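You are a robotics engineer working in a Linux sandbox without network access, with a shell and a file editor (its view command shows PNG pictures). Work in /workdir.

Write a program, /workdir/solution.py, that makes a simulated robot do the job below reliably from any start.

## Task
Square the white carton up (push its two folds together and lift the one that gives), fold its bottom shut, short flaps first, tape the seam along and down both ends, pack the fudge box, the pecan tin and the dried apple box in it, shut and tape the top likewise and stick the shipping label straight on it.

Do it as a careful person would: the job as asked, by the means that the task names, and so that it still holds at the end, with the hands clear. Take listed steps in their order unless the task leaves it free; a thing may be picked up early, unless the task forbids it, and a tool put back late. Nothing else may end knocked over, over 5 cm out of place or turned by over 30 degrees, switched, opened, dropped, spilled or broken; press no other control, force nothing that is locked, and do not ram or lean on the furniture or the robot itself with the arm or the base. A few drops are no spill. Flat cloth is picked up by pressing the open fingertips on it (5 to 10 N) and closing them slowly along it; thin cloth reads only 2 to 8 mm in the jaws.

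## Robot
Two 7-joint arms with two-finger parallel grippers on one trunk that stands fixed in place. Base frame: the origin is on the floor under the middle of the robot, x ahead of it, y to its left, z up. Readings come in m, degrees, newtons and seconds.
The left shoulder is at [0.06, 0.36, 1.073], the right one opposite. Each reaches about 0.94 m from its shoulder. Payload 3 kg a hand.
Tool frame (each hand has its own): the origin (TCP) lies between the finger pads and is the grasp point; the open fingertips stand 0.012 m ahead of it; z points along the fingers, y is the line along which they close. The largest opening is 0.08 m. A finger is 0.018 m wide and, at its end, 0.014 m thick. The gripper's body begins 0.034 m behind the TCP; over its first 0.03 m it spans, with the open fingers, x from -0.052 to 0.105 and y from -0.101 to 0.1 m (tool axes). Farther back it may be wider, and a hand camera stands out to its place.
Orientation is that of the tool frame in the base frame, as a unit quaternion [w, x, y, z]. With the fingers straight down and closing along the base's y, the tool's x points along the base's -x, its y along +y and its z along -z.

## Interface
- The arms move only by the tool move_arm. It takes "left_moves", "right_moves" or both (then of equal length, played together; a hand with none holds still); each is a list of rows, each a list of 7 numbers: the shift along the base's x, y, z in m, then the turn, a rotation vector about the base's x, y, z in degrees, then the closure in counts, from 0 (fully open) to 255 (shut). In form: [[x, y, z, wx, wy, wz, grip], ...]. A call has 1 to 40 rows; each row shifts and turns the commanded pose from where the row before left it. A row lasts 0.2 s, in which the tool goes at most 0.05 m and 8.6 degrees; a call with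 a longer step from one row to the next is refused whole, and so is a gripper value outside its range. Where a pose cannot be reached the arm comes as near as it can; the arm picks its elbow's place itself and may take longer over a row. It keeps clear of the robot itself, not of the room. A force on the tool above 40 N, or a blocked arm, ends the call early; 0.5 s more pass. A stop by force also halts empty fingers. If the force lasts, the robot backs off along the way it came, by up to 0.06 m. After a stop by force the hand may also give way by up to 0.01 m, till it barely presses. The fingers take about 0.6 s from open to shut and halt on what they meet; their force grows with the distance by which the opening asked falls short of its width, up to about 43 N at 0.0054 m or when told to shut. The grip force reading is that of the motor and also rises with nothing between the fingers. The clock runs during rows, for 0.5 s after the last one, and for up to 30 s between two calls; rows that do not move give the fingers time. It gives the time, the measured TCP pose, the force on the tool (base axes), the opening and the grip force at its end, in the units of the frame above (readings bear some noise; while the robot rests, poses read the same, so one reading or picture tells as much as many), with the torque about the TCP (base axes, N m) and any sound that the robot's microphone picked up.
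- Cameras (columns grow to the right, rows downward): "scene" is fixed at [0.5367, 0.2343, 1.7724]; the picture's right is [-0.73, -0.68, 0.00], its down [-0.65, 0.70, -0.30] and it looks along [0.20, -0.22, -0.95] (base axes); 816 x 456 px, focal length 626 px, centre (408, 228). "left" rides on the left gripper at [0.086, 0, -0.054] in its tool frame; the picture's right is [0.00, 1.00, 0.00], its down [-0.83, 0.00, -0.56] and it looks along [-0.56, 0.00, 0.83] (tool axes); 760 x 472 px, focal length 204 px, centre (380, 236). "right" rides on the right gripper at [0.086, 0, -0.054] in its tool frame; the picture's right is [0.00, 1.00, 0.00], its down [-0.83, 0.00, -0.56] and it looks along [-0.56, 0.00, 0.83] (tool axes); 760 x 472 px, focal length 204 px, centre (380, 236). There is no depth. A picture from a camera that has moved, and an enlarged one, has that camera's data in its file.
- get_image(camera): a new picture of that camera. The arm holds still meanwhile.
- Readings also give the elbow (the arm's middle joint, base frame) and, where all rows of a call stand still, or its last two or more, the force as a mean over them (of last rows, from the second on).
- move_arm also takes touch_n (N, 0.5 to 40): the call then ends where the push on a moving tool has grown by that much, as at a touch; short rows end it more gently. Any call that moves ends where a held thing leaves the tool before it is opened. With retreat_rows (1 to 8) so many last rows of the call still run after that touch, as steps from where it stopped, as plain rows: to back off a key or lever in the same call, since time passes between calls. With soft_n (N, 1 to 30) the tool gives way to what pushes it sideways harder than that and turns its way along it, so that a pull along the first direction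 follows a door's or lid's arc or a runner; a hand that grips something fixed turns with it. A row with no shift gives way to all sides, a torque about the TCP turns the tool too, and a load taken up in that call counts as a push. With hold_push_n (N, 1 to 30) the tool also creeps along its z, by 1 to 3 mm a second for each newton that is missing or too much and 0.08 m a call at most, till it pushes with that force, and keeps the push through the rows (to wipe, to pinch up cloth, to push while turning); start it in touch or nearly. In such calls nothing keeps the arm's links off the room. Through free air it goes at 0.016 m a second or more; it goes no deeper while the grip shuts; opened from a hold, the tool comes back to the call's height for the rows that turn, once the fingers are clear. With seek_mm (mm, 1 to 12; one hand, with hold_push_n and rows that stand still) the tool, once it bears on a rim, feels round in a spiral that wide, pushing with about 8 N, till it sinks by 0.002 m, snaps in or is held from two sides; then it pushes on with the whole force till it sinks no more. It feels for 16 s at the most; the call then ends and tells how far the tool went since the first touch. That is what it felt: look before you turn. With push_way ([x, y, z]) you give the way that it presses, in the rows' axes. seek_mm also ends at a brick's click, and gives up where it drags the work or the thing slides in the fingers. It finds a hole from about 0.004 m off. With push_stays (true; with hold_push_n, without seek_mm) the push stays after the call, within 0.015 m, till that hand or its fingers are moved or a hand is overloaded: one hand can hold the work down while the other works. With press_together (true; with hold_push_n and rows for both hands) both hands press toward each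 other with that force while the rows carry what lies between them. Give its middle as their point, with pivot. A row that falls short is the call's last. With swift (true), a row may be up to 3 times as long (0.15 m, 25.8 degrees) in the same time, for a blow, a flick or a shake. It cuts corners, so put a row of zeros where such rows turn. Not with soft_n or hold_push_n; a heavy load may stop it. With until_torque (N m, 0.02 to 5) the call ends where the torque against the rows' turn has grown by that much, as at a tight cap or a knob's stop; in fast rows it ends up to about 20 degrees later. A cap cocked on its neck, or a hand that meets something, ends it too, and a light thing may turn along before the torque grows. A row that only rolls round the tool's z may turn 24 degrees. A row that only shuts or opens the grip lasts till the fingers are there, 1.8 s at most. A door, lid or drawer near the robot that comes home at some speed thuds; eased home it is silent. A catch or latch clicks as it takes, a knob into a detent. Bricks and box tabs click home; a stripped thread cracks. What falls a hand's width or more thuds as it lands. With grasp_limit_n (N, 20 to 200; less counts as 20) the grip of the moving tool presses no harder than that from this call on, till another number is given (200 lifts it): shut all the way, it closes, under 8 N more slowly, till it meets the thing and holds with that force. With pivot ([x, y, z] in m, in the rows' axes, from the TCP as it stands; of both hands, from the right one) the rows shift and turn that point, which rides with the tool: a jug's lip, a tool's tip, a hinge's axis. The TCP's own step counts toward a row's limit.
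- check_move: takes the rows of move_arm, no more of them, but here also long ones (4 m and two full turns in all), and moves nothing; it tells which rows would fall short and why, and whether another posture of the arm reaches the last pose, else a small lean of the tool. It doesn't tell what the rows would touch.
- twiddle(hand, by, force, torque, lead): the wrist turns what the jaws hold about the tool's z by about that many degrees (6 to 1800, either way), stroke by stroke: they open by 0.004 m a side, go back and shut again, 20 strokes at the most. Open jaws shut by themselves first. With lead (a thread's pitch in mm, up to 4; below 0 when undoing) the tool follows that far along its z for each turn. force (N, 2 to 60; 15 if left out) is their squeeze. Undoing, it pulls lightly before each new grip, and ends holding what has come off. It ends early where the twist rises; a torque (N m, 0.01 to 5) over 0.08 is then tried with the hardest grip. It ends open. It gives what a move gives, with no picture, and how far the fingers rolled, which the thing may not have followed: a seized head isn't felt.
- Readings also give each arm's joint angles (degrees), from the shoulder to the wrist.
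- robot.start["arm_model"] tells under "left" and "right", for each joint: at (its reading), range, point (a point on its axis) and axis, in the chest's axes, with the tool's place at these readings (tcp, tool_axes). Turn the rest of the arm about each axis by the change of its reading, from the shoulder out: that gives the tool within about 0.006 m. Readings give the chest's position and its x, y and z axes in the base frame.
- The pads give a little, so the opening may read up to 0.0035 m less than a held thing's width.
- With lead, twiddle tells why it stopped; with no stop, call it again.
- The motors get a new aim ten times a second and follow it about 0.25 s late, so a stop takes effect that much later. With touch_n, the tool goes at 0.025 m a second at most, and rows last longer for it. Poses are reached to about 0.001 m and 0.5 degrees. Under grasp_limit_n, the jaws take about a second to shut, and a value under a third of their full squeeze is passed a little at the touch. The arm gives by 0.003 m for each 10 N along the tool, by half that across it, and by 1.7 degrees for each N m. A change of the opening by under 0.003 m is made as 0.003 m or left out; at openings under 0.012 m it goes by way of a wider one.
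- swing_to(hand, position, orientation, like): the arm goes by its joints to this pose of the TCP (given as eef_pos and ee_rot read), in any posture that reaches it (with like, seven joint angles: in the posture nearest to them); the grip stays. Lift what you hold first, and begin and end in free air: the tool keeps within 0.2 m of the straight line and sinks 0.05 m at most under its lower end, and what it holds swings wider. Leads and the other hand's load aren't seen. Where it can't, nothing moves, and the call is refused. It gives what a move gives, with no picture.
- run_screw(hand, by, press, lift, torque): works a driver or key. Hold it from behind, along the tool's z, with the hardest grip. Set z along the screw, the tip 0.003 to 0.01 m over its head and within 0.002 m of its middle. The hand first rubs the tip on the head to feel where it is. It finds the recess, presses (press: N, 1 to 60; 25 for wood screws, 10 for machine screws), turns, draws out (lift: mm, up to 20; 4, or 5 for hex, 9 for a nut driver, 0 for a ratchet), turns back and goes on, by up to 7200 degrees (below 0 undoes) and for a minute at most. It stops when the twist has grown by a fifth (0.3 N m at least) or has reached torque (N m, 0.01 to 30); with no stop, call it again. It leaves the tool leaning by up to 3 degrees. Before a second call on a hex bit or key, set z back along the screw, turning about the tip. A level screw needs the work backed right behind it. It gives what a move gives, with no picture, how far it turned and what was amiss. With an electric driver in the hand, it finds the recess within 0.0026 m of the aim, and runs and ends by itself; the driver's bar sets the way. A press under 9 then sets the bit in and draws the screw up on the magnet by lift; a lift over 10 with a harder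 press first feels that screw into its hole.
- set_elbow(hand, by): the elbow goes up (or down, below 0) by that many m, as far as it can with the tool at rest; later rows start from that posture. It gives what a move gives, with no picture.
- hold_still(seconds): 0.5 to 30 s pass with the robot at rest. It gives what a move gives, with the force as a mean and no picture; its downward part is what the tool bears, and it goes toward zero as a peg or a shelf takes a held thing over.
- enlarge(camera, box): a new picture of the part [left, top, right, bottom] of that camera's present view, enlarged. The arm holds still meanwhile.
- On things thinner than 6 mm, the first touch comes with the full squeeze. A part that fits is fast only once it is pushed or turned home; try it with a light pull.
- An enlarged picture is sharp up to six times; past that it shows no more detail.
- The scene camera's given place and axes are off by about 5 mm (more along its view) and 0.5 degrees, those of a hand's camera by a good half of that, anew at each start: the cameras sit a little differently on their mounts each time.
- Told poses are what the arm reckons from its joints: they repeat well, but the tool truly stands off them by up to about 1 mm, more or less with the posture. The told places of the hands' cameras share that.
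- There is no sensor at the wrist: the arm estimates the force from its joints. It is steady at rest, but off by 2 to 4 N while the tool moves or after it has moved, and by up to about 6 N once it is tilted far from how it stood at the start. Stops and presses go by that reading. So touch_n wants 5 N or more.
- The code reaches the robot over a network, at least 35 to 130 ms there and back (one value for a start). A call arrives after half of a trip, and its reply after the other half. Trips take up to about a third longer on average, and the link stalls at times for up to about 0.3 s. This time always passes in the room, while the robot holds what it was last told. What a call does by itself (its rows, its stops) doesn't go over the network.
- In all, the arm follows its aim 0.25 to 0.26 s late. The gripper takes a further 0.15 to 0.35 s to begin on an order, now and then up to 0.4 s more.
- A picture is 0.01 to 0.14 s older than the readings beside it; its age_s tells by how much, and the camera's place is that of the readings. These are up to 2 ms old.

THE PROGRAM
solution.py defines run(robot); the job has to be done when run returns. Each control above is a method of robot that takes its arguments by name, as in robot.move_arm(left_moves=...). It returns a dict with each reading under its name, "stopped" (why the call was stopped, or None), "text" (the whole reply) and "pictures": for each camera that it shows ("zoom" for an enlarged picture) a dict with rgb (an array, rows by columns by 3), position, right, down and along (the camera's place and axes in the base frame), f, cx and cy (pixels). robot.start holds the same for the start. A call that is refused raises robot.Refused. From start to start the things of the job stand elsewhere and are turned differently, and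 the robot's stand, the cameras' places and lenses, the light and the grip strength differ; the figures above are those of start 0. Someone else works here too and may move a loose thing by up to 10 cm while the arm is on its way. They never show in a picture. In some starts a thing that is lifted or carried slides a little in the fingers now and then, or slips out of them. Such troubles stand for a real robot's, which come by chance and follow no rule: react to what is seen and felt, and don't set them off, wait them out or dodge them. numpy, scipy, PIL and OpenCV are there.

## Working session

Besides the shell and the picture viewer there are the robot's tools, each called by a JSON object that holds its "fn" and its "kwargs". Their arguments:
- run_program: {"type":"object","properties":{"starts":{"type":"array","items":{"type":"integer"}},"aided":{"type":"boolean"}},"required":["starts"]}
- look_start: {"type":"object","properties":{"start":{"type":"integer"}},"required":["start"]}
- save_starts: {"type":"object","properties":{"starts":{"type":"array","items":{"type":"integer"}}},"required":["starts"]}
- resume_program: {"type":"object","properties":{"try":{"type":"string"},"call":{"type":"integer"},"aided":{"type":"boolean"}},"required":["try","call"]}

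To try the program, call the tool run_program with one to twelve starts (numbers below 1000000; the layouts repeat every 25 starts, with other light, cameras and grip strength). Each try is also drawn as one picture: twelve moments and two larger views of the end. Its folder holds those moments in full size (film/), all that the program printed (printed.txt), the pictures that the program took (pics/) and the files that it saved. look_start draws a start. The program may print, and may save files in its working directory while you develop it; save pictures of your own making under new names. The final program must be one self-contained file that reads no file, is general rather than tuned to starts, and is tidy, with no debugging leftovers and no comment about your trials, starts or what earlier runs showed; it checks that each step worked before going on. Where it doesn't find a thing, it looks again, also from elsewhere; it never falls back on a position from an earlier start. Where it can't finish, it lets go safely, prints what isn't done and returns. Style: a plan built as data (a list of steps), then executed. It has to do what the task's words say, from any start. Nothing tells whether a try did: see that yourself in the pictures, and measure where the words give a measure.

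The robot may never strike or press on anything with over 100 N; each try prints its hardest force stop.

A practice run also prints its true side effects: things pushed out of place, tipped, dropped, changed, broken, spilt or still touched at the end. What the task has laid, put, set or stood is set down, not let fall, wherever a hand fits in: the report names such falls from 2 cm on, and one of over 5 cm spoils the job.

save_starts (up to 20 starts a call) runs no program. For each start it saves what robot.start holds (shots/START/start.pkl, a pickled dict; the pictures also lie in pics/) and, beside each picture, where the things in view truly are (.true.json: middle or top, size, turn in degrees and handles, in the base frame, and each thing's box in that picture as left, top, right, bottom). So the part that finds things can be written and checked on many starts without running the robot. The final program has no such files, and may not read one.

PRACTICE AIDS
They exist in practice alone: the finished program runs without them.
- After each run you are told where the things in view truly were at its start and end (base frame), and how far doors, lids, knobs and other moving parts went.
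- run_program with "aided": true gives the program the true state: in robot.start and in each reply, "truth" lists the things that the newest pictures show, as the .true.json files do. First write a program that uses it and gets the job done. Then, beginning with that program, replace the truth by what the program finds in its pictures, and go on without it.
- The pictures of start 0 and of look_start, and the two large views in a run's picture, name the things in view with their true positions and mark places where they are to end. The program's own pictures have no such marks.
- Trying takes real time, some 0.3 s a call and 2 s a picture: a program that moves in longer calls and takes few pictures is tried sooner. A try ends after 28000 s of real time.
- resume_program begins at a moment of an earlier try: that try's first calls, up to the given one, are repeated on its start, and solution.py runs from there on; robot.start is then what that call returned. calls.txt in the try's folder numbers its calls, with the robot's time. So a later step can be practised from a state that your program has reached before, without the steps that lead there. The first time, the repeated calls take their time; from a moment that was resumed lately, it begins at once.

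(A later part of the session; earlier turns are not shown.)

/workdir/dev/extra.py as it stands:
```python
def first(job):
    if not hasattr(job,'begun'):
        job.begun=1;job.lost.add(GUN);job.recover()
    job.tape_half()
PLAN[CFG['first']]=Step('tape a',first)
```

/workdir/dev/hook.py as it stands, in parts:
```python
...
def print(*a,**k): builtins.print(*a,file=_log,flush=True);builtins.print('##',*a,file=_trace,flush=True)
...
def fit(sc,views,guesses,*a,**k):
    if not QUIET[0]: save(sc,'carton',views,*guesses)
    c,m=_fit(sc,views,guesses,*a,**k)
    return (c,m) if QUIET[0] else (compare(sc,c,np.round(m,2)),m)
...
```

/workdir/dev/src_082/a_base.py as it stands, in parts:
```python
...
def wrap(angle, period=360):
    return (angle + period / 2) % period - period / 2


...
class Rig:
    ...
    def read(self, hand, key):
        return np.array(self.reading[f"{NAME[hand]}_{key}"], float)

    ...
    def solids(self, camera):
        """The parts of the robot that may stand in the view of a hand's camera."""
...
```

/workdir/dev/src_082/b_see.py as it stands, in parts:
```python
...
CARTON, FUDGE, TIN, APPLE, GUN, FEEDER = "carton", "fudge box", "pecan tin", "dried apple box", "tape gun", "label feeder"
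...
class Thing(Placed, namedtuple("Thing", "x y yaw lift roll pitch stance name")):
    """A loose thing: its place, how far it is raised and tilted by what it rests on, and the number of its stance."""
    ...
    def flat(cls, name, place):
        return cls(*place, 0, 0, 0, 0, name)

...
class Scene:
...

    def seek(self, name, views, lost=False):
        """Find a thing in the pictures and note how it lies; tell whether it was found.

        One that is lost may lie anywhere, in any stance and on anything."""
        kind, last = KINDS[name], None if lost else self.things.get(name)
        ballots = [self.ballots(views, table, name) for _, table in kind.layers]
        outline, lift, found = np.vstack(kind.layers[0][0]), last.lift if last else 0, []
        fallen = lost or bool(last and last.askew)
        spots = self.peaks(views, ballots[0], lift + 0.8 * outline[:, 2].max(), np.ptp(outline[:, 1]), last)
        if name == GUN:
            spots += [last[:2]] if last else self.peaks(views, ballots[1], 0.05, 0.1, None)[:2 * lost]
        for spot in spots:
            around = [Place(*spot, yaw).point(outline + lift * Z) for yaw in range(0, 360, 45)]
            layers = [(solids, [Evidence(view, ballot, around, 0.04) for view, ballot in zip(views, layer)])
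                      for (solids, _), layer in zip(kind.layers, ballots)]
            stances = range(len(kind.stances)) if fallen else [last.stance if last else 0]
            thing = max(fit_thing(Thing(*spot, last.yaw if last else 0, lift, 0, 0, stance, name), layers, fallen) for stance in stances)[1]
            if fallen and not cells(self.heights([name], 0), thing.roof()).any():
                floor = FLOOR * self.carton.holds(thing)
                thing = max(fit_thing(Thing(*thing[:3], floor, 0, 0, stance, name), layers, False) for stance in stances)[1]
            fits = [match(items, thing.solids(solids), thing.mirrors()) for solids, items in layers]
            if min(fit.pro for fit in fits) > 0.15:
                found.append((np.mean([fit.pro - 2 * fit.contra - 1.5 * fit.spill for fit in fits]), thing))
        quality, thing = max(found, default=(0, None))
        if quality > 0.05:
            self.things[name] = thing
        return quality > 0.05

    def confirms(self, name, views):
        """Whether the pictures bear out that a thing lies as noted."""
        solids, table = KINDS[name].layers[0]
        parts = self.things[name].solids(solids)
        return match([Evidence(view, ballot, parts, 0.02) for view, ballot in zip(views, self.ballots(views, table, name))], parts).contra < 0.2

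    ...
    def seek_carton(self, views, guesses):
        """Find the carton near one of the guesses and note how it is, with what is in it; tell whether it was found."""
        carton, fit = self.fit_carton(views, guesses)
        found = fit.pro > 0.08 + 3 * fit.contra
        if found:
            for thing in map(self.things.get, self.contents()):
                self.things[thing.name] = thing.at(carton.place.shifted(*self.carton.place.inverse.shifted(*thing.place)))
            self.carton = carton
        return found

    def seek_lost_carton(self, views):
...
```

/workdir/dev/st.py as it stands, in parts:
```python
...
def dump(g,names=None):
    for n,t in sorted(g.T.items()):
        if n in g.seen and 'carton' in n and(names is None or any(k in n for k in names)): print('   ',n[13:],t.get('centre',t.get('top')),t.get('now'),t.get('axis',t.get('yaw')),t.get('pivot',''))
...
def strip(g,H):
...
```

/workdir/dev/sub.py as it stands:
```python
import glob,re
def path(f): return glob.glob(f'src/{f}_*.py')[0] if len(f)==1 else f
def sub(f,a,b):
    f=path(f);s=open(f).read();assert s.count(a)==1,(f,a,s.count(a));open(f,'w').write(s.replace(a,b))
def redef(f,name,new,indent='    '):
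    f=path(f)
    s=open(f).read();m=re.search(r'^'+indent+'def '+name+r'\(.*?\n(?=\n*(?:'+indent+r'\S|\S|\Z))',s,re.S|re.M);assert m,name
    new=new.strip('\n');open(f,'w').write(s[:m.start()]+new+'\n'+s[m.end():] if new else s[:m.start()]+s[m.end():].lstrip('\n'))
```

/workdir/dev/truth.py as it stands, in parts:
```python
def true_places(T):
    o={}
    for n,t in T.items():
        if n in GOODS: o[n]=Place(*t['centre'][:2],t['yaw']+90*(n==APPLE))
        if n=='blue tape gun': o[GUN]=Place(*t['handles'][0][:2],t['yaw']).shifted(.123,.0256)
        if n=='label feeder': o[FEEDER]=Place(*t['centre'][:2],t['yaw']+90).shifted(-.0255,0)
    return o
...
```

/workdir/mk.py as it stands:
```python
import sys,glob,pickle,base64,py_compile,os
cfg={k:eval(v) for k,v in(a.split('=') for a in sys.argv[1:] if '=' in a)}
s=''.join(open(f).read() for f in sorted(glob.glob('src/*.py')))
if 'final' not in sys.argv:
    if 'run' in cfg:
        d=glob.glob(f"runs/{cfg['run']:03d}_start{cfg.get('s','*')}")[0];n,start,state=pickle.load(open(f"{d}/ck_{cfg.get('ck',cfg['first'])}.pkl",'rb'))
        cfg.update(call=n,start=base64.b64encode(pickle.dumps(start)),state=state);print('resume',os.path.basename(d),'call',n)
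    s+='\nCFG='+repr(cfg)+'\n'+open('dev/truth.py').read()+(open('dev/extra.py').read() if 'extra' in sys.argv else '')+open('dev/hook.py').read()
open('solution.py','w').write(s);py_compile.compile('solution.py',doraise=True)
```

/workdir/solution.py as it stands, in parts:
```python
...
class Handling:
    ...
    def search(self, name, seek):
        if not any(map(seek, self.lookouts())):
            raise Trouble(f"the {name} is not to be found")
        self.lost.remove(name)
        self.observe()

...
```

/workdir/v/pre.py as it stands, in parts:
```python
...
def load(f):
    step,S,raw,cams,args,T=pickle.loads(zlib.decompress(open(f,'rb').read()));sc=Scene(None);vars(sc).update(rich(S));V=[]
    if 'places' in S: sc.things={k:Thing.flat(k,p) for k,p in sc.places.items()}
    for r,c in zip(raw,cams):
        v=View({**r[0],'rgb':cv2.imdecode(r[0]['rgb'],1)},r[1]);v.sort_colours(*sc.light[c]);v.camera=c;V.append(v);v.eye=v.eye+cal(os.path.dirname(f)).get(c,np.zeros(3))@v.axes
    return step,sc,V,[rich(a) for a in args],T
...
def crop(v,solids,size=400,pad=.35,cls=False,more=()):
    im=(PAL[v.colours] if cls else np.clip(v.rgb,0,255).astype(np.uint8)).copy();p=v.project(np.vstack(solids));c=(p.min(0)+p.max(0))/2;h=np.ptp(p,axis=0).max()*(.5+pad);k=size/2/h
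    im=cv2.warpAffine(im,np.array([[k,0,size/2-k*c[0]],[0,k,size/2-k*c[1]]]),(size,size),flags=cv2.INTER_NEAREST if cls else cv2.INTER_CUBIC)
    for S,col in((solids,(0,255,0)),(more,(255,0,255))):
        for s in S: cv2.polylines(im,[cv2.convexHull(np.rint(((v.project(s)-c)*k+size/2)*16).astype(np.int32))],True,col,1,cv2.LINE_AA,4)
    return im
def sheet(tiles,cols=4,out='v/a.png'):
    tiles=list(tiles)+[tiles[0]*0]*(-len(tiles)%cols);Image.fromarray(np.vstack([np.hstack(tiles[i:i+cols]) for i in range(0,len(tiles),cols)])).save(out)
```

View /workdir/v/a.png

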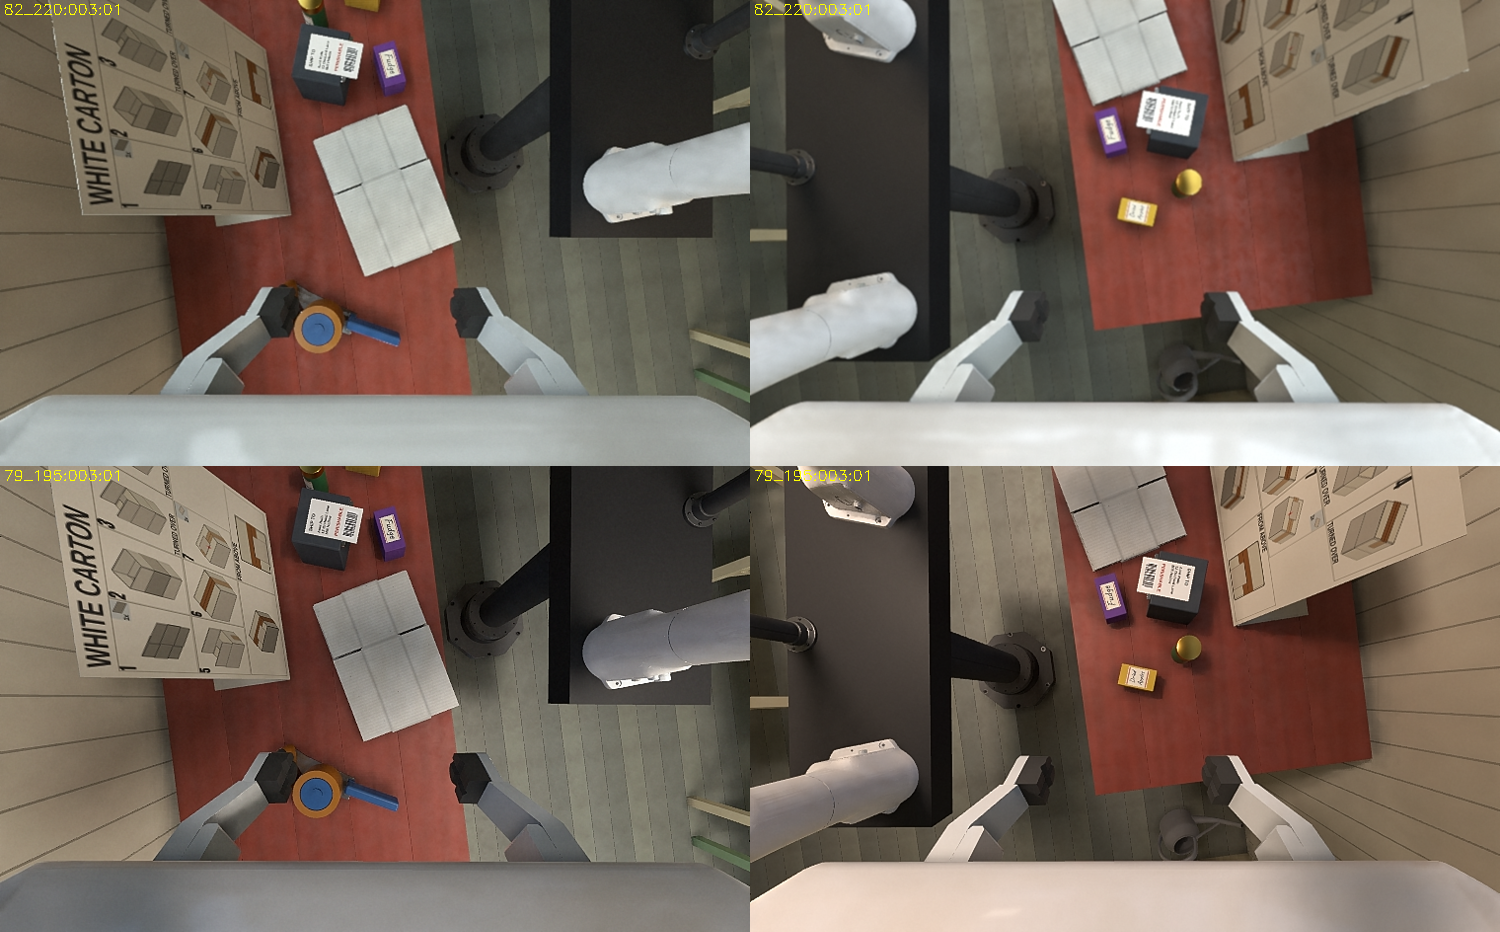

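```bash
cd /workdir; cat v/lost.py; ls v/*.py dev/*.py
```

```text
exec(open('v/pre.py').read())
import sys
cv2.setNumThreads(1)
C=sys.argv[1:]
tiles=[]
for c in C:
    r,n=c.split(':');r,s=r.split('_');f=f'runs/{int(r):03d}_start{s}/see_{n}_tape.pk'
    step,sc,V,a,T=load(f);t0=time.time();ok=sc.seek(GUN,V,lost=True);t=T.get('blue tape gun');p=sc.things[GUN]
    print(c,ok and np.round(p[:7],3),t and (np.round(t['centre'],3),round(t['yaw'])),round(time.time()-t0),flush=True)
    v=max(V,key=lambda v:(v.cover(p.solids())&np.isin(v.colours,(BLUE,*TAPE))).sum());im=crop(v,p.solids(),250,pad=.15 if ok else 1);cv2.putText(im,c+' '+str(ok and p.stance),(3,14),0,.5,(255,255,0));tiles.append(im)
sheet(tiles,6,os.environ.get('O','v/a.png'))
dev/d_job_old.py
dev/e1.py
dev/e2.py
dev/extra.py
dev/extra_drill.py
dev/extra_drop.py
dev/extra_old.py
dev/final_070.py
dev/hook.py
dev/lib.py
dev/replay.py
dev/st.py
dev/sub.py
dev/truth.py
v/arm.py
v/col.py
v/crop.py
v/drops.py
v/edge.py
v/fake.py
v/fakelib.py
v/fitall.py
v/geo.py
v/gunall.py
v/gunfit.py
v/h.py
v/home.py
v/ik.py
v/k1.py
v/k2.py
v/lab.py
v/lab2.py
v/lost.py
v/low.py
v/mklay.py
v/passes.py
v/plate.py
v/pre.py
v/refit.py
v/rep.py
v/seekall.py
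v/show.py
v/swings.py
v/t.py
v/t1.py
v/t2.py
v/t3.py
v/tape.py
v/taped.py
```

```bash
cd /workdir; cat v/pre.py; cat v/seekall.py; ls runs/082_start220/see_003* runs/079_start195/see_003*; sed -n 275,300p src/b_see.py
```

```text
import glob,pickle,time,zlib,os
exec(compile(''.join(open(f).read() for f in sorted(glob.glob('src/*.py'))),'sol','exec'))
exec(open('dev/truth.py').read())
from PIL import Image
np.set_printoptions(precision=3,suppress=True,linewidth=170)
def I(v): return '['+' '.join(f'{x:.0f}' for x in v)+']'
L=pickle.load(open('dev/layouts.pkl','rb'))
class R_:
    def __init__(s,S): s.start=S
rig=Rig(R_(L[0][4]))
def rich(x):
    if isinstance(x,tuple) and x and isinstance(x[0],str) and x[0][0]=='@': return globals()[x[0][1:]](*x[1])
    if isinstance(x,dict): return {k:rich(v) for k,v in x.items()}
    return x
CAL={}
def cal(d):
    if d not in CAL:
        CAL[d]={}
        if 54<=int(d[5:8])<=55 and not os.environ.get('NOCAL'):
            V=load(d+'/see_003_flat.pk')[2];S,rows=pickle.load(open(d+'/rows.pkl','rb'));r=Rig(R_(S));r.reading=rows[0][3]
            CAL[d]={v.camera:v.axes@r.pose(v.camera).R@v.mount_error(r.pose(v.camera)) for v in V}
    return CAL[d]
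def load(f):
    step,S,raw,cams,args,T=pickle.loads(zlib.decompress(open(f,'rb').read()));sc=Scene(None);vars(sc).update(rich(S));V=[]
    if 'places' in S: sc.things={k:Thing.flat(k,p) for k,p in sc.places.items()}
    for r,c in zip(raw,cams):
        v=View({**r[0],'rgb':cv2.imdecode(r[0]['rgb'],1)},r[1]);v.sort_colours(*sc.light[c]);v.camera=c;V.append(v);v.eye=v.eye+cal(os.path.dirname(f)).get(c,np.zeros(3))@v.axes
    return step,sc,V,[rich(a) for a in args],T
PAL=np.array([(255,255,255),(150,40,40),(160,60,220),(60,120,255),(0,200,0),(240,220,0),(255,130,0),(110,130,160),(40,40,40),(0,90,90)],np.uint8)
def crop(v,solids,size=400,pad=.35,cls=False,more=()):
    im=(PAL[v.colours] if cls else np.clip(v.rgb,0,255).astype(np.uint8)).copy();p=v.project(np.vstack(solids));c=(p.min(0)+p.max(0))/2;h=np.ptp(p,axis=0).max()*(.5+pad);k=size/2/h
    im=cv2.warpAffine(im,np.array([[k,0,size/2-k*c[0]],[0,k,size/2-k*c[1]]]),(size,size),flags=cv2.INTER_NEAREST if cls else cv2.INTER_CUBIC)
    for S,col in((solids,(0,255,0)),(more,(255,0,255))):
        for s in S: cv2.polylines(im,[cv2.convexHull(np.rint(((v.project(s)-c)*k+size/2)*16).astype(np.int32))],True,col,1,cv2.LINE_AA,4)
    return im
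def sheet(tiles,cols=4,out='v/a.png'):
    tiles=list(tiles)+[tiles[0]*0]*(-len(tiles)%cols);Image.fromarray(np.vstack([np.hstack(tiles[i:i+cols]) for i in range(0,len(tiles),cols)])).save(out)
exec(open('v/pre.py').read())
cv2.setNumThreads(1);E={}
for f in sorted(glob.glob(os.environ.get('G','runs/05[2-5]*')+'/see_*.pk')):
    if f.endswith(('carton.pk','flat.pk')): continue
    step,sc,V,a,T=load(f);name=a[0];P=true_places(T).get(name)
    if P is None: continue
    if step==0: sc.things={k:Thing.flat(k,p) for k,p in true_places(T).items() if list(KINDS).index(k)<list(KINDS).index(name)}|{k:v for k,v in sc.things.items() if k==GUN}
    ok=sc.seek(name,V,fallen=bool(os.environ.get('FALLEN')) and name!=FEEDER)
    if not ok: print(f,'MISSED');continue
    p=sc.things[name];e=np.r_[(np.array(p[:2])-P[:2])*1000,wrap(p.yaw-P.yaw,p.period)]
    if (abs(e)>(5,5,4)).any() or p.stance or abs(p.lift)>.005 or max(abs(p.roll),abs(p.pitch))>6: print(f,I(e),np.round(p[3:7],3))
    if abs(e).max()<15: E.setdefault((name,step>0),[]).append(e)
for k,e in sorted(E.items()): e=np.array(e);print(k,len(e),e.mean(0).round(1),np.sqrt((e**2).mean(0)).round(1))
runs/079_start195/see_003_dried.pk
runs/079_start195/see_003_flat.pk
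runs/079_start195/see_003_fudge.pk
runs/079_start195/see_003_label.pk
runs/079_start195/see_003_pecan.pk
runs/079_start195/see_003_tape.pk
runs/082_start220/see_003_dried.pk
runs/082_start220/see_003_flat.pk
runs/082_start220/see_003_fudge.pk
runs/082_start220/see_003_label.pk
runs/082_start220/see_003_pecan.pk
runs/082_start220/see_003_tape.pk
        self.view, self.pixel = view, max((points.mean(0) - view.eye) @ view.axes[2], 0.05) / view.focal
        pixels, size = view.project(points), np.array(ballot.shape[::-1])
        self.corner = np.clip(pixels.min(0) - margin / self.pixel, 0, size - 2).astype(int)
        end = np.clip(pixels.max(0) + margin / self.pixel, self.corner + 2, size).astype(int)
        self.ballot = ballot[self.corner[1]:end[1], self.corner[0]:end[0]]
        self.soft = cv2.GaussianBlur(self.ballot, (0, 0), 2)

    def mask(self, solids, mirrors=()):
        """The pixels that the solids cover, but for those of mirrors that face the eye."""
        view = self.view
        facing = [face for face in mirrors if np.linalg.det(face[:3] - view.eye) < 0]
        return view.draw(view.draw(np.zeros(self.soft.shape, np.uint8), solids, self.corner), facing, self.corner, 0)

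    def score(self, solids, mirrors=()):
        """The area that speaks for the solids less that against them, in square centimetres."""
        mask = self.mask(solids, mirrors)
        return cv2.mean(self.soft, mask)[0] * cv2.countNonZero(mask) * (100 * self.pixel) ** 2

    def tally(self, solids, mirrors):
        """Pixel counts: for and against inside the outline, all inside, and for and against just outside."""
        mask = self.mask(solids)
        rim, band = (cv2.dilate(mask, np.ones((2 * int(width / self.pixel) + 1,) * 2)) for width in (0.003, 0.012))
        inside, outside = self.ballot[self.mask(solids, mirrors) > 0], self.ballot[band > rim]
        return vec((inside > 0).sum(), (inside < 0).sum(), inside.size, (outside > 0).sum(), (outside < 0).sum() + 0.2 * outside.size)
```

```bash
cd /workdir; cat > v/t.py <<'E'
exec(open('v/pre.py').read())
tiles=[]
_m=match
def match(*a):
    r=_m(*a);print('   ',np.round(r,2));return r
_f=fit_thing
def fit_thing(g,l,f):
    r=_f(g,l,f);print('  fit',np.round(g[:3],3),round(r[0],1),np.round(r[1][:3],3));return r
for f,n in (('runs/082_start220/see_003_tape.pk',GUN),('runs/079_start195/see_003_pecan.pk',TIN)):
    step,sc,V,a,T=load(f);print(sc.seek(n,V),sc.things[n])
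    tp=Thing.flat(n,true_places(T)[n])
    for v in V:
        for c in (0,1): tiles.append(crop(v,sc.things[n].solids()+tp.solids(),370,cls=c,more=tp.solids()))
sheet(tiles)
E
python3 v/t.py
```

```text
  fit [0.795 0.71  0.   ] 165.3 [  0.785   0.702 -19.281]
    [0.8  0.04 0.  ]
    [0.58 0.04 0.  ]
  fit [0.685 0.7   0.   ] 165.0 [  0.786   0.702 -19.312]
    [0.8  0.04 0.  ]
    [0.58 0.04 0.  ]
  fit [0.605 0.75  0.   ] 116.3 [   0.796    0.703 -164.25 ]
    [0.89 0.   0.  ]
    [0.72 0.09 0.11]
True Thing(x=np.float64(0.7955324643264716), y=np.float64(0.7030313590996523), yaw=np.float64(-164.25), lift=np.float64(0.0), roll=np.float64(0.0), pitch=np.float64(0.0), stance=0, name='tape gun')
  fit [ 0.8  -0.04  0.  ] 38.6 [ 0.803 -0.046  0.   ]
    [0.63 0.17 0.  ]
  fit [ 0.675 -0.065  0.   ] 16.9 [ 0.671 -0.112  0.   ]
    [0.47 0.03 0.05]
  fit [ 0.725 -0.12   0.   ] 13.4 [ 0.704 -0.119  0.   ]
    [0.42 0.05 0.08]
True Thing(x=np.float64(0.6706250000000005), y=np.float64(-0.11249999999999917), yaw=np.float64(0.0), lift=np.float64(0.0), roll=np.float64(0.0), pitch=np.float64(0.0), stance=0, name='pecan tin')
```

View /workdir/v/a.png

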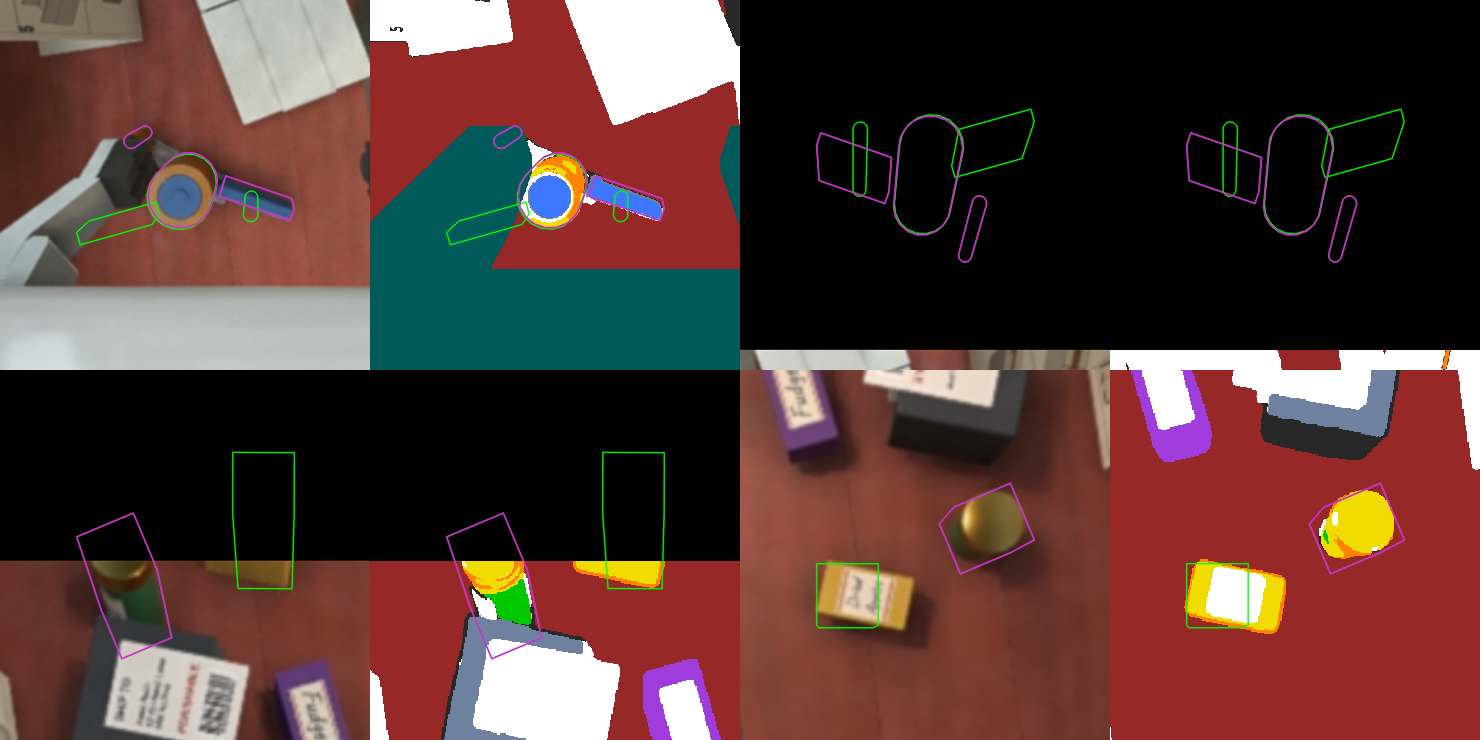

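```bash
cd /workdir; cat > v/t.py <<'E'
exec(open('v/pre.py').read())
import sys
cv2.setNumThreads(1)
src=open('src/b_see.py').read()
a=src.index('    def seek(self');b=src.index('    def confirms')
body=src[a:b].replace("thing = max(fit_thing(Thing(*spot","area, thing = max(fit_thing(Thing(*spot").replace("thing = max(fit_thing(Thing(*thing[:3]","area, thing = max(fit_thing(Thing(*thing[:3]").replace("for stance in stances)[1]","for stance in stances)").replace("for fit in fits]), thing))","for fit in fits]), area, thing))")
body=body[:body.index('        quality, thing = max')]+'        return found\n'
import textwrap;exec(textwrap.dedent(body))
F=sorted(f for f in glob.glob('runs/0[78]*/see_*.pk') if not f.endswith(('carton.pk','flat.pk')))
first=[f for f in F if int(f.split('see_')[1][:3])<=5]
rest=[f for f in F if f not in set(first)][::6]
out=[];k=int(sys.argv[1]);t0=time.time()
for f in (first+rest)[k::2]:
    step,sc,V,a,T=load(f);name=a[0];P=true_places(T).get(name)
    if P is None: continue
    try: found=seek(sc,name,V)
    except Exception as e: print(f,e);continue
    out.append((f,step,[(q,ar,(np.hypot(t.x-P.x,t.y-P.y),abs(wrap(t.yaw-P.yaw,t.period)))) for q,ar,t in found]))
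    if time.time()-t0>540: break
pickle.dump(out,open(f'/tmp/sel{k}.pkl','wb'));print(len(first),len(rest),len(out))
E
python3 v/t.py 0 & python3 v/t.py 1; wait
python3 - <<'E'
import pickle
O=sum((pickle.load(open(f'/tmp/sel{k}.pkl','rb')) for k in(0,1)),[])
for nm,key in(('q',lambda c:c[0]),('q*a',lambda c:c[0]*c[1]),('a',lambda c:c[1])):
    bad=[];close=[]
    for f,step,C in O:
        C=[c for c in C if c[0]>.05]
        good=[key(c) for c in C if c[2][0]<.02 and c[2][1]<15];wrong=[key(c) for c in C if not(c[2][0]<.02 and c[2][1]<15)]
        if good and wrong: close.append((round(max(wrong)/max(good),2),f[5:]))
    print(nm,len(O),sorted(close)[::-1][:7])
E
```

```text
420 257 297
420 257 305
q 602 [(np.float64(2.37), '079_start195/see_029_dried.pk'), (np.float64(1.13), '079_start195/see_003_pecan.pk'), (np.float64(1.13), '071_start1020/see_003_tape.pk'), (np.float64(1.04), '082_start220/see_003_tape.pk'), (np.float64(0.89), '071_start1020/see_003_pecan.pk'), (np.float64(0.87), '082_start220/see_003_pecan.pk'), (np.float64(0.83), '072_start1114/see_271_tape.pk')]
q*a 602 [(np.float64(2.73), '079_start195/see_029_dried.pk'), (np.float64(0.79), '071_start1020/see_003_tape.pk'), (np.float64(0.73), '082_start220/see_003_tape.pk'), (np.float64(0.72), '071_start1001/see_003_pecan.pk'), (np.float64(0.67), '072_start1114/see_271_tape.pk'), (np.float64(0.63), '072_start1114/see_425_tape.pk'), (np.float64(0.6), '078_start176/see_185_tape.pk')]
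a 602 [(np.float64(1.28), '071_start1001/see_003_pecan.pk'), (np.float64(1.16), '079_start195/see_029_dried.pk'), (np.float64(1.14), '078_start179/see_005_label.pk'), (np.float64(1.09), '079_start189/see_003_label.pk'), (np.float64(1.06), '073_start152/see_003_pecan.pk'), (np.float64(0.97), '071_start1010/see_003_label.pk'), (np.float64(0.95), '078_start185/see_003_label.pk')]
```

```bash
cd /workdir; python3 - <<'E'
exec(open('dev/sub.py').read())
sub('b','''            thing = max(fit_thing(Thing(*spot, last.yaw if last else 0, lift, 0, 0, stance, name), layers, fallen) for stance in stances)[1]
''','''            area, thing = max(fit_thing(Thing(*spot, last.yaw if last else 0, lift, 0, 0, stance, name), layers, fallen) for stance in stances)
''')
sub('b','''                thing = max(fit_thing(Thing(*thing[:3], floor, 0, 0, stance, name), layers, False) for stance in stances)[1]
''','''                area, thing = max(fit_thing(Thing(*thing[:3], floor, 0, 0, stance, name), layers, False) for stance in stances)
''')
sub('b','''            if min(fit.pro for fit in fits) > 0.15:
                found.append((np.mean([fit.pro - 2 * fit.contra - 1.5 * fit.spill for fit in fits]), thing))
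        quality, thing = max(found, default=(0, None))
        if quality > 0.05:
            self.things[name] = thing
        return quality > 0.05
''','''            quality = np.mean([fit.pro - 2 * fit.contra - 1.5 * fit.spill for fit in fits])
            if quality > 0.05 and min(fit.pro for fit in fits) > 0.15:
                found.append((quality * area, thing))
        if found:
            self.things[name] = max(found)[1]
        return bool(found)
''')
E
python3 v/lost.py 79_190:498 72_1117:418 71_1001:201 71_1015:266 78_176:105 78_178:308 69_139:524 69_146:395 71_1021:244 71_1014:130 2>&1 | cut -c1-170; python3 mk.py final
```

```text
79_190:498 [   0.941    0.456 -101.125    0.       0.       0.       3.   ] None 26
72_1117:418 [   0.609    0.605 -101.75     0.       0.       0.       3.   ] (array([0.618, 0.633, 0.789]), -101) 27
71_1001:201 [  0.855   0.499 -75.      0.      0.      0.      1.   ] (array([0.854, 0.527, 0.767]), -73) 38
71_1015:266 [   0.854    0.322 -168.438    0.       0.       0.       1.   ] None 32
78_176:105 [  0.849   0.242 166.      0.002   0.875  -0.875   3.   ] None 29
78_178:308 [  0.817   0.324 -92.875   0.     -1.75    0.      1.   ] None 32
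69_139:524 [   0.719    0.284 -171.438    0.       0.       0.       4.   ] (array([0.734, 0.286, 0.827]), -171) 61
69_146:395 [  0.874   0.646 -24.531   0.      0.      0.      0.   ] None 26
71_1021:244 [   0.876    0.281 -126.      -0.001   -1.75     0.       1.   ] None 28
71_1014:130 [   0.899    0.286 -102.25     0.       0.       0.       1.   ] None 44
```

```bash
cd /workdir; cat > v/unused.py <<'E'
import ast,collections,re
s=open('solution.py').read();t=ast.parse(s)
uses=collections.Counter()
for n in ast.walk(t):
    if isinstance(n,ast.Name) and isinstance(n.ctx,ast.Load): uses[n.id]+=1
    if isinstance(n,ast.Attribute) and isinstance(n.ctx,ast.Load): uses[n.attr]+=1
for n in ast.walk(t):
    if isinstance(n,(ast.FunctionDef,ast.ClassDef)) and not uses[n.name] and n.name not in('run','__init__'): print('unused def',n.name)
    if isinstance(n,(ast.Import,ast.ImportFrom)):
        for a in n.names:
            if not uses[a.asname or a.name]: print('unused import',a.name)
    if isinstance(n,ast.Attribute) and isinstance(n.ctx,ast.Store) and not uses[n.attr]: print('unused attr',n.attr)
for n in t.body:
    if isinstance(n,ast.Assign):
        for m in ast.walk(n.targets[0]):
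            if isinstance(m,ast.Name) and not uses[m.id]: print('unused const',m.id)
for f in ast.walk(t):
    if isinstance(f,ast.FunctionDef):
        ld={n.id for n in ast.walk(f) if isinstance(n,ast.Name) and isinstance(n.ctx,ast.Load)}
        st={n.id for n in ast.walk(f) if isinstance(n,ast.Name) and isinstance(n.ctx,ast.Store)}|{a.arg for a in f.args.args}
        for v in st-ld-{'_','self'}: print('unused local',f.name,v)
print(len(s.splitlines()),max(map(len,s.splitlines())),[l.strip() for l in s.splitlines() if re.search(r'open\(|pickle|truth|start \d|trial|debug|print\(',l)])
E
python3 v/unused.py; cp -r src dev/src_083
```

```text
2129 156 ['def footprint(points):', 'chart = np.maximum(chart, footprint(points) * np.float32(points[:, 2].max()))', 'self.table = footprint(GRID[top])', 'barred = ON_FLAPS * footprint(self.station.point(block((-0.135, 0.135), (-0.2, 0.2), [0])))', 'print(f"Could not {step.what}: {trouble}.")', 'print("Not done: " + "; ".join(later.what for later in PLAN[index:]) + ".")', 'print("The carton is packed, taped and labelled.")']
```

{"fn": "run_program", "kwargs": {"starts": [300,302,304,307,308,309,310,311,314,316,320,323]}}

```text
start 300: the program ran to its end; ended at 1203 s after 604 calls; force stops 0; side effects: none; picture: runs/083_start300/film.png
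truly, at the start (base frame, m): fudge box middle [0.613, -0.236, 0.758], turned -86.0 degrees; white carton inside top [0.684, 0.22, 0.818], turned -93.0 degrees; pecan tin middle [0.697, -0.245, 0.771], turned 3.0 degrees; dried apple box middle [0.693, -0.442, 0.76], turned -48.0 degrees; shipping label middle [0.823, -0.25, 0.815], turned -90.0 degrees; white carton left bottom flap middle [0.645, 0.257, 0.748], turned to 0.0 degrees (shut 90.0, open 0.0); white carton front bottom flap middle [0.64, 0.222, 0.742], turned to 0.0 degrees (shut 90.0, open 0.0); white carton left wall middle [0.73, 0.253, 0.748], turned to 2.0 degrees (shut 90.0, open 0.0); white carton back bottom flap middle [0.633, 0.072, 0.751], turned to 0.0 degrees (shut 90.0, open 0.0); blue tape gun middle [0.742, 0.438, 0.769], turned -5.0 degrees; white carton left top flap middle [0.815, 0.249, 0.748], turned to 0.0 degrees (shut 90.0, open 0.0); label feeder middle [0.849, -0.25, 0.777], turned -90.0 degrees; white carton front top flap middle [0.817, 0.214, 0.742], turned to 0.0 degrees (shut 90.0, open 0.0); white carton back wall middle [0.722, 0.068, 0.751], turned to 178.0 degrees (shut 90.0, open 0.0); white carton right bottom flap middle [0.635, 0.037, 0.744], turned to -0.0 degrees (shut 90.0, open 0.0); white carton right wall middle [0.72, 0.033, 0.744], turned to 2.0 degrees (shut 90.0, open 0.0)
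truly, at the end (base frame, m): white carton middle [0.751, 0.122, 0.792], turned -92.0 degrees; shipping label middle [0.646, 0.103, 0.845], turned -3.0 degrees; white carton right top flap middle [0.669, 0.048, 0.839], turned to 89.9 degrees (shut 90.0, open 0.0); white carton left top flap middle [0.679, 0.195, 0.839], turned to 89.9 degrees (shut 90.0, open 0.0); blue tape gun middle [0.74, 0.436, 0.769], turned -6.0 degrees; white carton right wall middle [0.669, 0.01, 0.792], turned to 87.4 degrees (shut 90.0, open 0.0); white carton left wall middle [0.678, 0.233, 0.792], turned to 87.4 degrees (shut 90.0, open 0.0); white carton back top flap middle [0.635, 0.12, 0.843], turned to 90.2 degrees (shut 90.0, open 0.0); white carton front top flap middle [0.713, 0.123, 0.843], turned to 90.2 degrees (shut 90.0, open 0.0); white carton back wall middle [0.597, 0.122, 0.792], turned to 92.6 degrees (shut 90.0, open 0.0); white carton back bottom flap middle [0.635, 0.12, 0.742], turned to 90.0 degrees (shut 90.0, open 0.0); label feeder middle [0.849, -0.25, 0.777], turned -90.0 degrees; white carton front bottom flap middle [0.713, 0.123, 0.742], turned to 90.0 degrees (shut 90.0, open 0.0)
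truly, parts that move: white carton left bottom flap turns from 90 (shut) to 0 (open) degrees: 0 at the start, 0 to 110 on the way, 89.7 at the end; white carton front bottom flap turns from 90 (shut) to 0 (open) degrees: 0 at the start, -3.9 to 90.3 on the way, 90 at the end; white carton left wall turns from 90 (shut) to 0 (open) degrees: 2 at the start, 2 to 93.3 on the way, 87.4 at the end; white carton back bottom flap turns from 90 (shut) to 0 (open) degrees: 0 at the start, -1.4 to 90.3 on the way, 90 at the end; white carton left top flap turns from 90 (shut) to 0 (open) degrees: 0 at the start, -127.4 to 101 on the way, 89.9 at the end; white carton front top flap turns from 90 (shut) to 0 (open) degrees: 0 at the start, -36.1 to 90.3 on the way, 90.2 at the end; white carton back wall turns from 90 (shut) to 0 (open) degrees: 178 at the start, 86.7 to 178 on the way, 92.6 at the end; white carton right bottom flap turns from 90 (shut) to 0 (open) degrees: -0 at the start, -0 to 106.2 on the way, 89.7 at the end
Could not tape one half of the bottom: a move was stopped (stopped in row 16 (left hand): the held thing left the tool; the commanded pose is now the measured one).
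Could not pack the fudge box: the fudge box can't be reached.
The carton is packed, taped and labelled.

start 302: the program ran to its end; ended at 1317 s after 649 calls; force stops 0; side effects: none; picture: runs/083_start302/film.png
truly, at the start (base frame, m): fudge box middle [0.629, -0.02, 0.758], turned -164.0 degrees; white carton inside top [0.524, 0.365, 0.818], turned -68.0 degrees; pecan tin middle [0.693, -0.165, 0.771], turned 56.0 degrees; dried apple box middle [0.901, -0.071, 0.76], turned 11.0 degrees; shipping label middle [0.82, 0.047, 0.815], turned -64.0 degrees; white carton left bottom flap middle [0.473, 0.383, 0.748], turned to 0.0 degrees (shut 90.0, open 0.0); white carton front bottom flap middle [0.483, 0.349, 0.742], turned to 0.0 degrees (shut 90.0, open 0.0); white carton left wall middle [0.552, 0.415, 0.748], turned to 2.0 degrees (shut 90.0, open 0.0); white carton back bottom flap middle [0.539, 0.21, 0.751], turned to 0.0 degrees (shut 90.0, open 0.0); white carton left top flap middle [0.63, 0.447, 0.748], turned to 0.0 degrees (shut 90.0, open 0.0); white carton right bottom flap middle [0.556, 0.179, 0.744], turned to -0.0 degrees (shut 90.0, open 0.0); white carton back wall middle [0.621, 0.243, 0.751], turned to 178.0 degrees (shut 90.0, open 0.0); white carton front top flap middle [0.647, 0.416, 0.742], turned to 0.0 degrees (shut 90.0, open 0.0); white carton right wall middle [0.635, 0.211, 0.744], turned to 2.0 degrees (shut 90.0, open 0.0); white carton back top flap middle [0.704, 0.277, 0.751], turned to 0.0 degrees (shut 90.0, open 0.0); white carton right top flap middle [0.713, 0.243, 0.744], turned to -0.0 degrees (shut 90.0, open 0.0)
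truly, at the end (base frame, m): white carton middle [0.681, 0.162, 0.792], turned -93.0 degrees; shipping label middle [0.574, 0.146, 0.845], turned -3.0 degrees; white carton right top flap middle [0.598, 0.089, 0.839], turned to 89.9 degrees (shut 90.0, open 0.0); white carton left top flap middle [0.61, 0.236, 0.839], turned to 89.9 degrees (shut 90.0, open 0.0); white carton right wall middle [0.598, 0.051, 0.792], turned to 87.4 degrees (shut 90.0, open 0.0); white carton left wall middle [0.61, 0.274, 0.792], turned to 87.4 degrees (shut 90.0, open 0.0); white carton back top flap middle [0.565, 0.161, 0.843], turned to 90.2 degrees (shut 90.0, open 0.0); white carton front top flap middle [0.643, 0.164, 0.843], turned to 90.2 degrees (shut 90.0, open 0.0); white carton back wall middle [0.527, 0.164, 0.792], turned to 92.6 degrees (shut 90.0, open 0.0); blue tape gun middle [0.597, 0.638, 0.769], turned 2.0 degrees; white carton back bottom flap middle [0.565, 0.161, 0.742], turned to 90.0 degrees (shut 90.0, open 0.0); white carton front bottom flap middle [0.643, 0.164, 0.742], turned to 90.0 degrees (shut 90.0, open 0.0); label feeder middle [0.844, 0.058, 0.777], turned -64.0 degrees
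truly, parts that move: white carton left bottom flap turns from 90 (shut) to 0 (open) degrees: 0 at the start, 0 to 109.8 on the way, 89.7 at the end; white carton front bottom flap turns from 90 (shut) to 0 (open) degrees: 0 at the start, -3.9 to 90.3 on the way, 90 at the end; white carton left wall turns from 90 (shut) to 0 (open) degrees: 2 at the start, 2 to 93.8 on the way, 87.4 at the end; white carton back bottom flap turns from 90 (shut) to 0 (open) degrees: 0 at the start, -3.4 to 90.3 on the way, 90 at the end; white carton left top flap turns from 90 (shut) to 0 (open) degrees: 0 at the start, -126.9 to 101.3 on the way, 89.9 at the end; white carton right bottom flap turns from 90 (shut) to 0 (open) degrees: -0 at the start, -0 to 106.7 on the way, 89.7 at the end; white carton back wall turns from 90 (shut) to 0 (open) degrees: 178 at the start, 86.2 to 178 on the way, 92.6 at the end; white carton front top flap turns from 90 (shut) to 0 (open) degrees: 0 at the start, -36 to 90.3 on the way, 90.2 at the end
Could not make room: the carton does not slide to where there is room.
Could not tape one half of the bottom: a move was stopped (stopped in row 15 (left hand): the held thing left the tool; the commanded pose is now the measured one).
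Could not pack the dried apple box: the dried apple box can't be reached.
The carton is packed, taped and labelled.

start 304: the program ran to its end; ended at 977 s after 497 calls; force stops 0; side effects: none; picture: runs/083_start304/film.png
truly, at the start (base frame, m): fudge box middle [0.615, -0.163, 0.758], turned -93.0 degrees; white carton inside top [0.717, 0.188, 0.818], turned -97.0 degrees; pecan tin middle [0.81, -0.303, 0.771], turned -7.0 degrees; dried apple box middle [0.56, -0.269, 0.76], turned 176.0 degrees; shipping label middle [0.822, -0.202, 0.815], turned -97.0 degrees; white carton left bottom flap middle [0.681, 0.227, 0.748], turned to 0.0 degrees (shut 90.0, open 0.0); white carton front bottom flap middle [0.673, 0.193, 0.742], turned to 0.0 degrees (shut 90.0, open 0.0); white carton left wall middle [0.766, 0.218, 0.748], turned to 2.0 degrees (shut 90.0, open 0.0); white carton back bottom flap middle [0.656, 0.044, 0.751], turned to 0.0 degrees (shut 90.0, open 0.0); white carton left top flap middle [0.85, 0.208, 0.748], turned to 0.0 degrees (shut 90.0, open 0.0); white carton front top flap middle [0.85, 0.172, 0.742], turned to 0.0 degrees (shut 90.0, open 0.0); white carton right bottom flap middle [0.656, 0.009, 0.744], turned to -0.0 degrees (shut 90.0, open 0.0); white carton back wall middle [0.744, 0.034, 0.751], turned to 178.0 degrees (shut 90.0, open 0.0); blue tape gun middle [0.826, 0.491, 0.769], turned -12.0 degrees; white carton right wall middle [0.74, -0.001, 0.744], turned to 2.0 degrees (shut 90.0, open 0.0); label feeder middle [0.848, -0.205, 0.777], turned -97.0 degrees
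truly, at the end (base frame, m): white carton middle [0.745, 0.122, 0.792], turned -93.0 degrees; shipping label middle [0.64, 0.111, 0.845], turned -3.0 degrees; white carton right top flap middle [0.663, 0.049, 0.839], turned to 89.9 degrees (shut 90.0, open 0.0); white carton left top flap middle [0.674, 0.196, 0.839], turned to 89.9 degrees (shut 90.0, open 0.0); white carton right wall middle [0.662, 0.011, 0.792], turned to 87.4 degrees (shut 90.0, open 0.0); white carton left wall middle [0.675, 0.234, 0.792], turned to 87.4 degrees (shut 90.0, open 0.0); white carton back top flap middle [0.63, 0.122, 0.843], turned to 90.2 degrees (shut 90.0, open 0.0); white carton front top flap middle [0.707, 0.124, 0.843], turned to 90.2 degrees (shut 90.0, open 0.0); blue tape gun middle [0.828, 0.491, 0.769], turned -11.0 degrees; white carton back wall middle [0.591, 0.124, 0.792], turned to 92.6 degrees (shut 90.0, open 0.0); label feeder middle [0.848, -0.205, 0.777], turned -97.0 degrees
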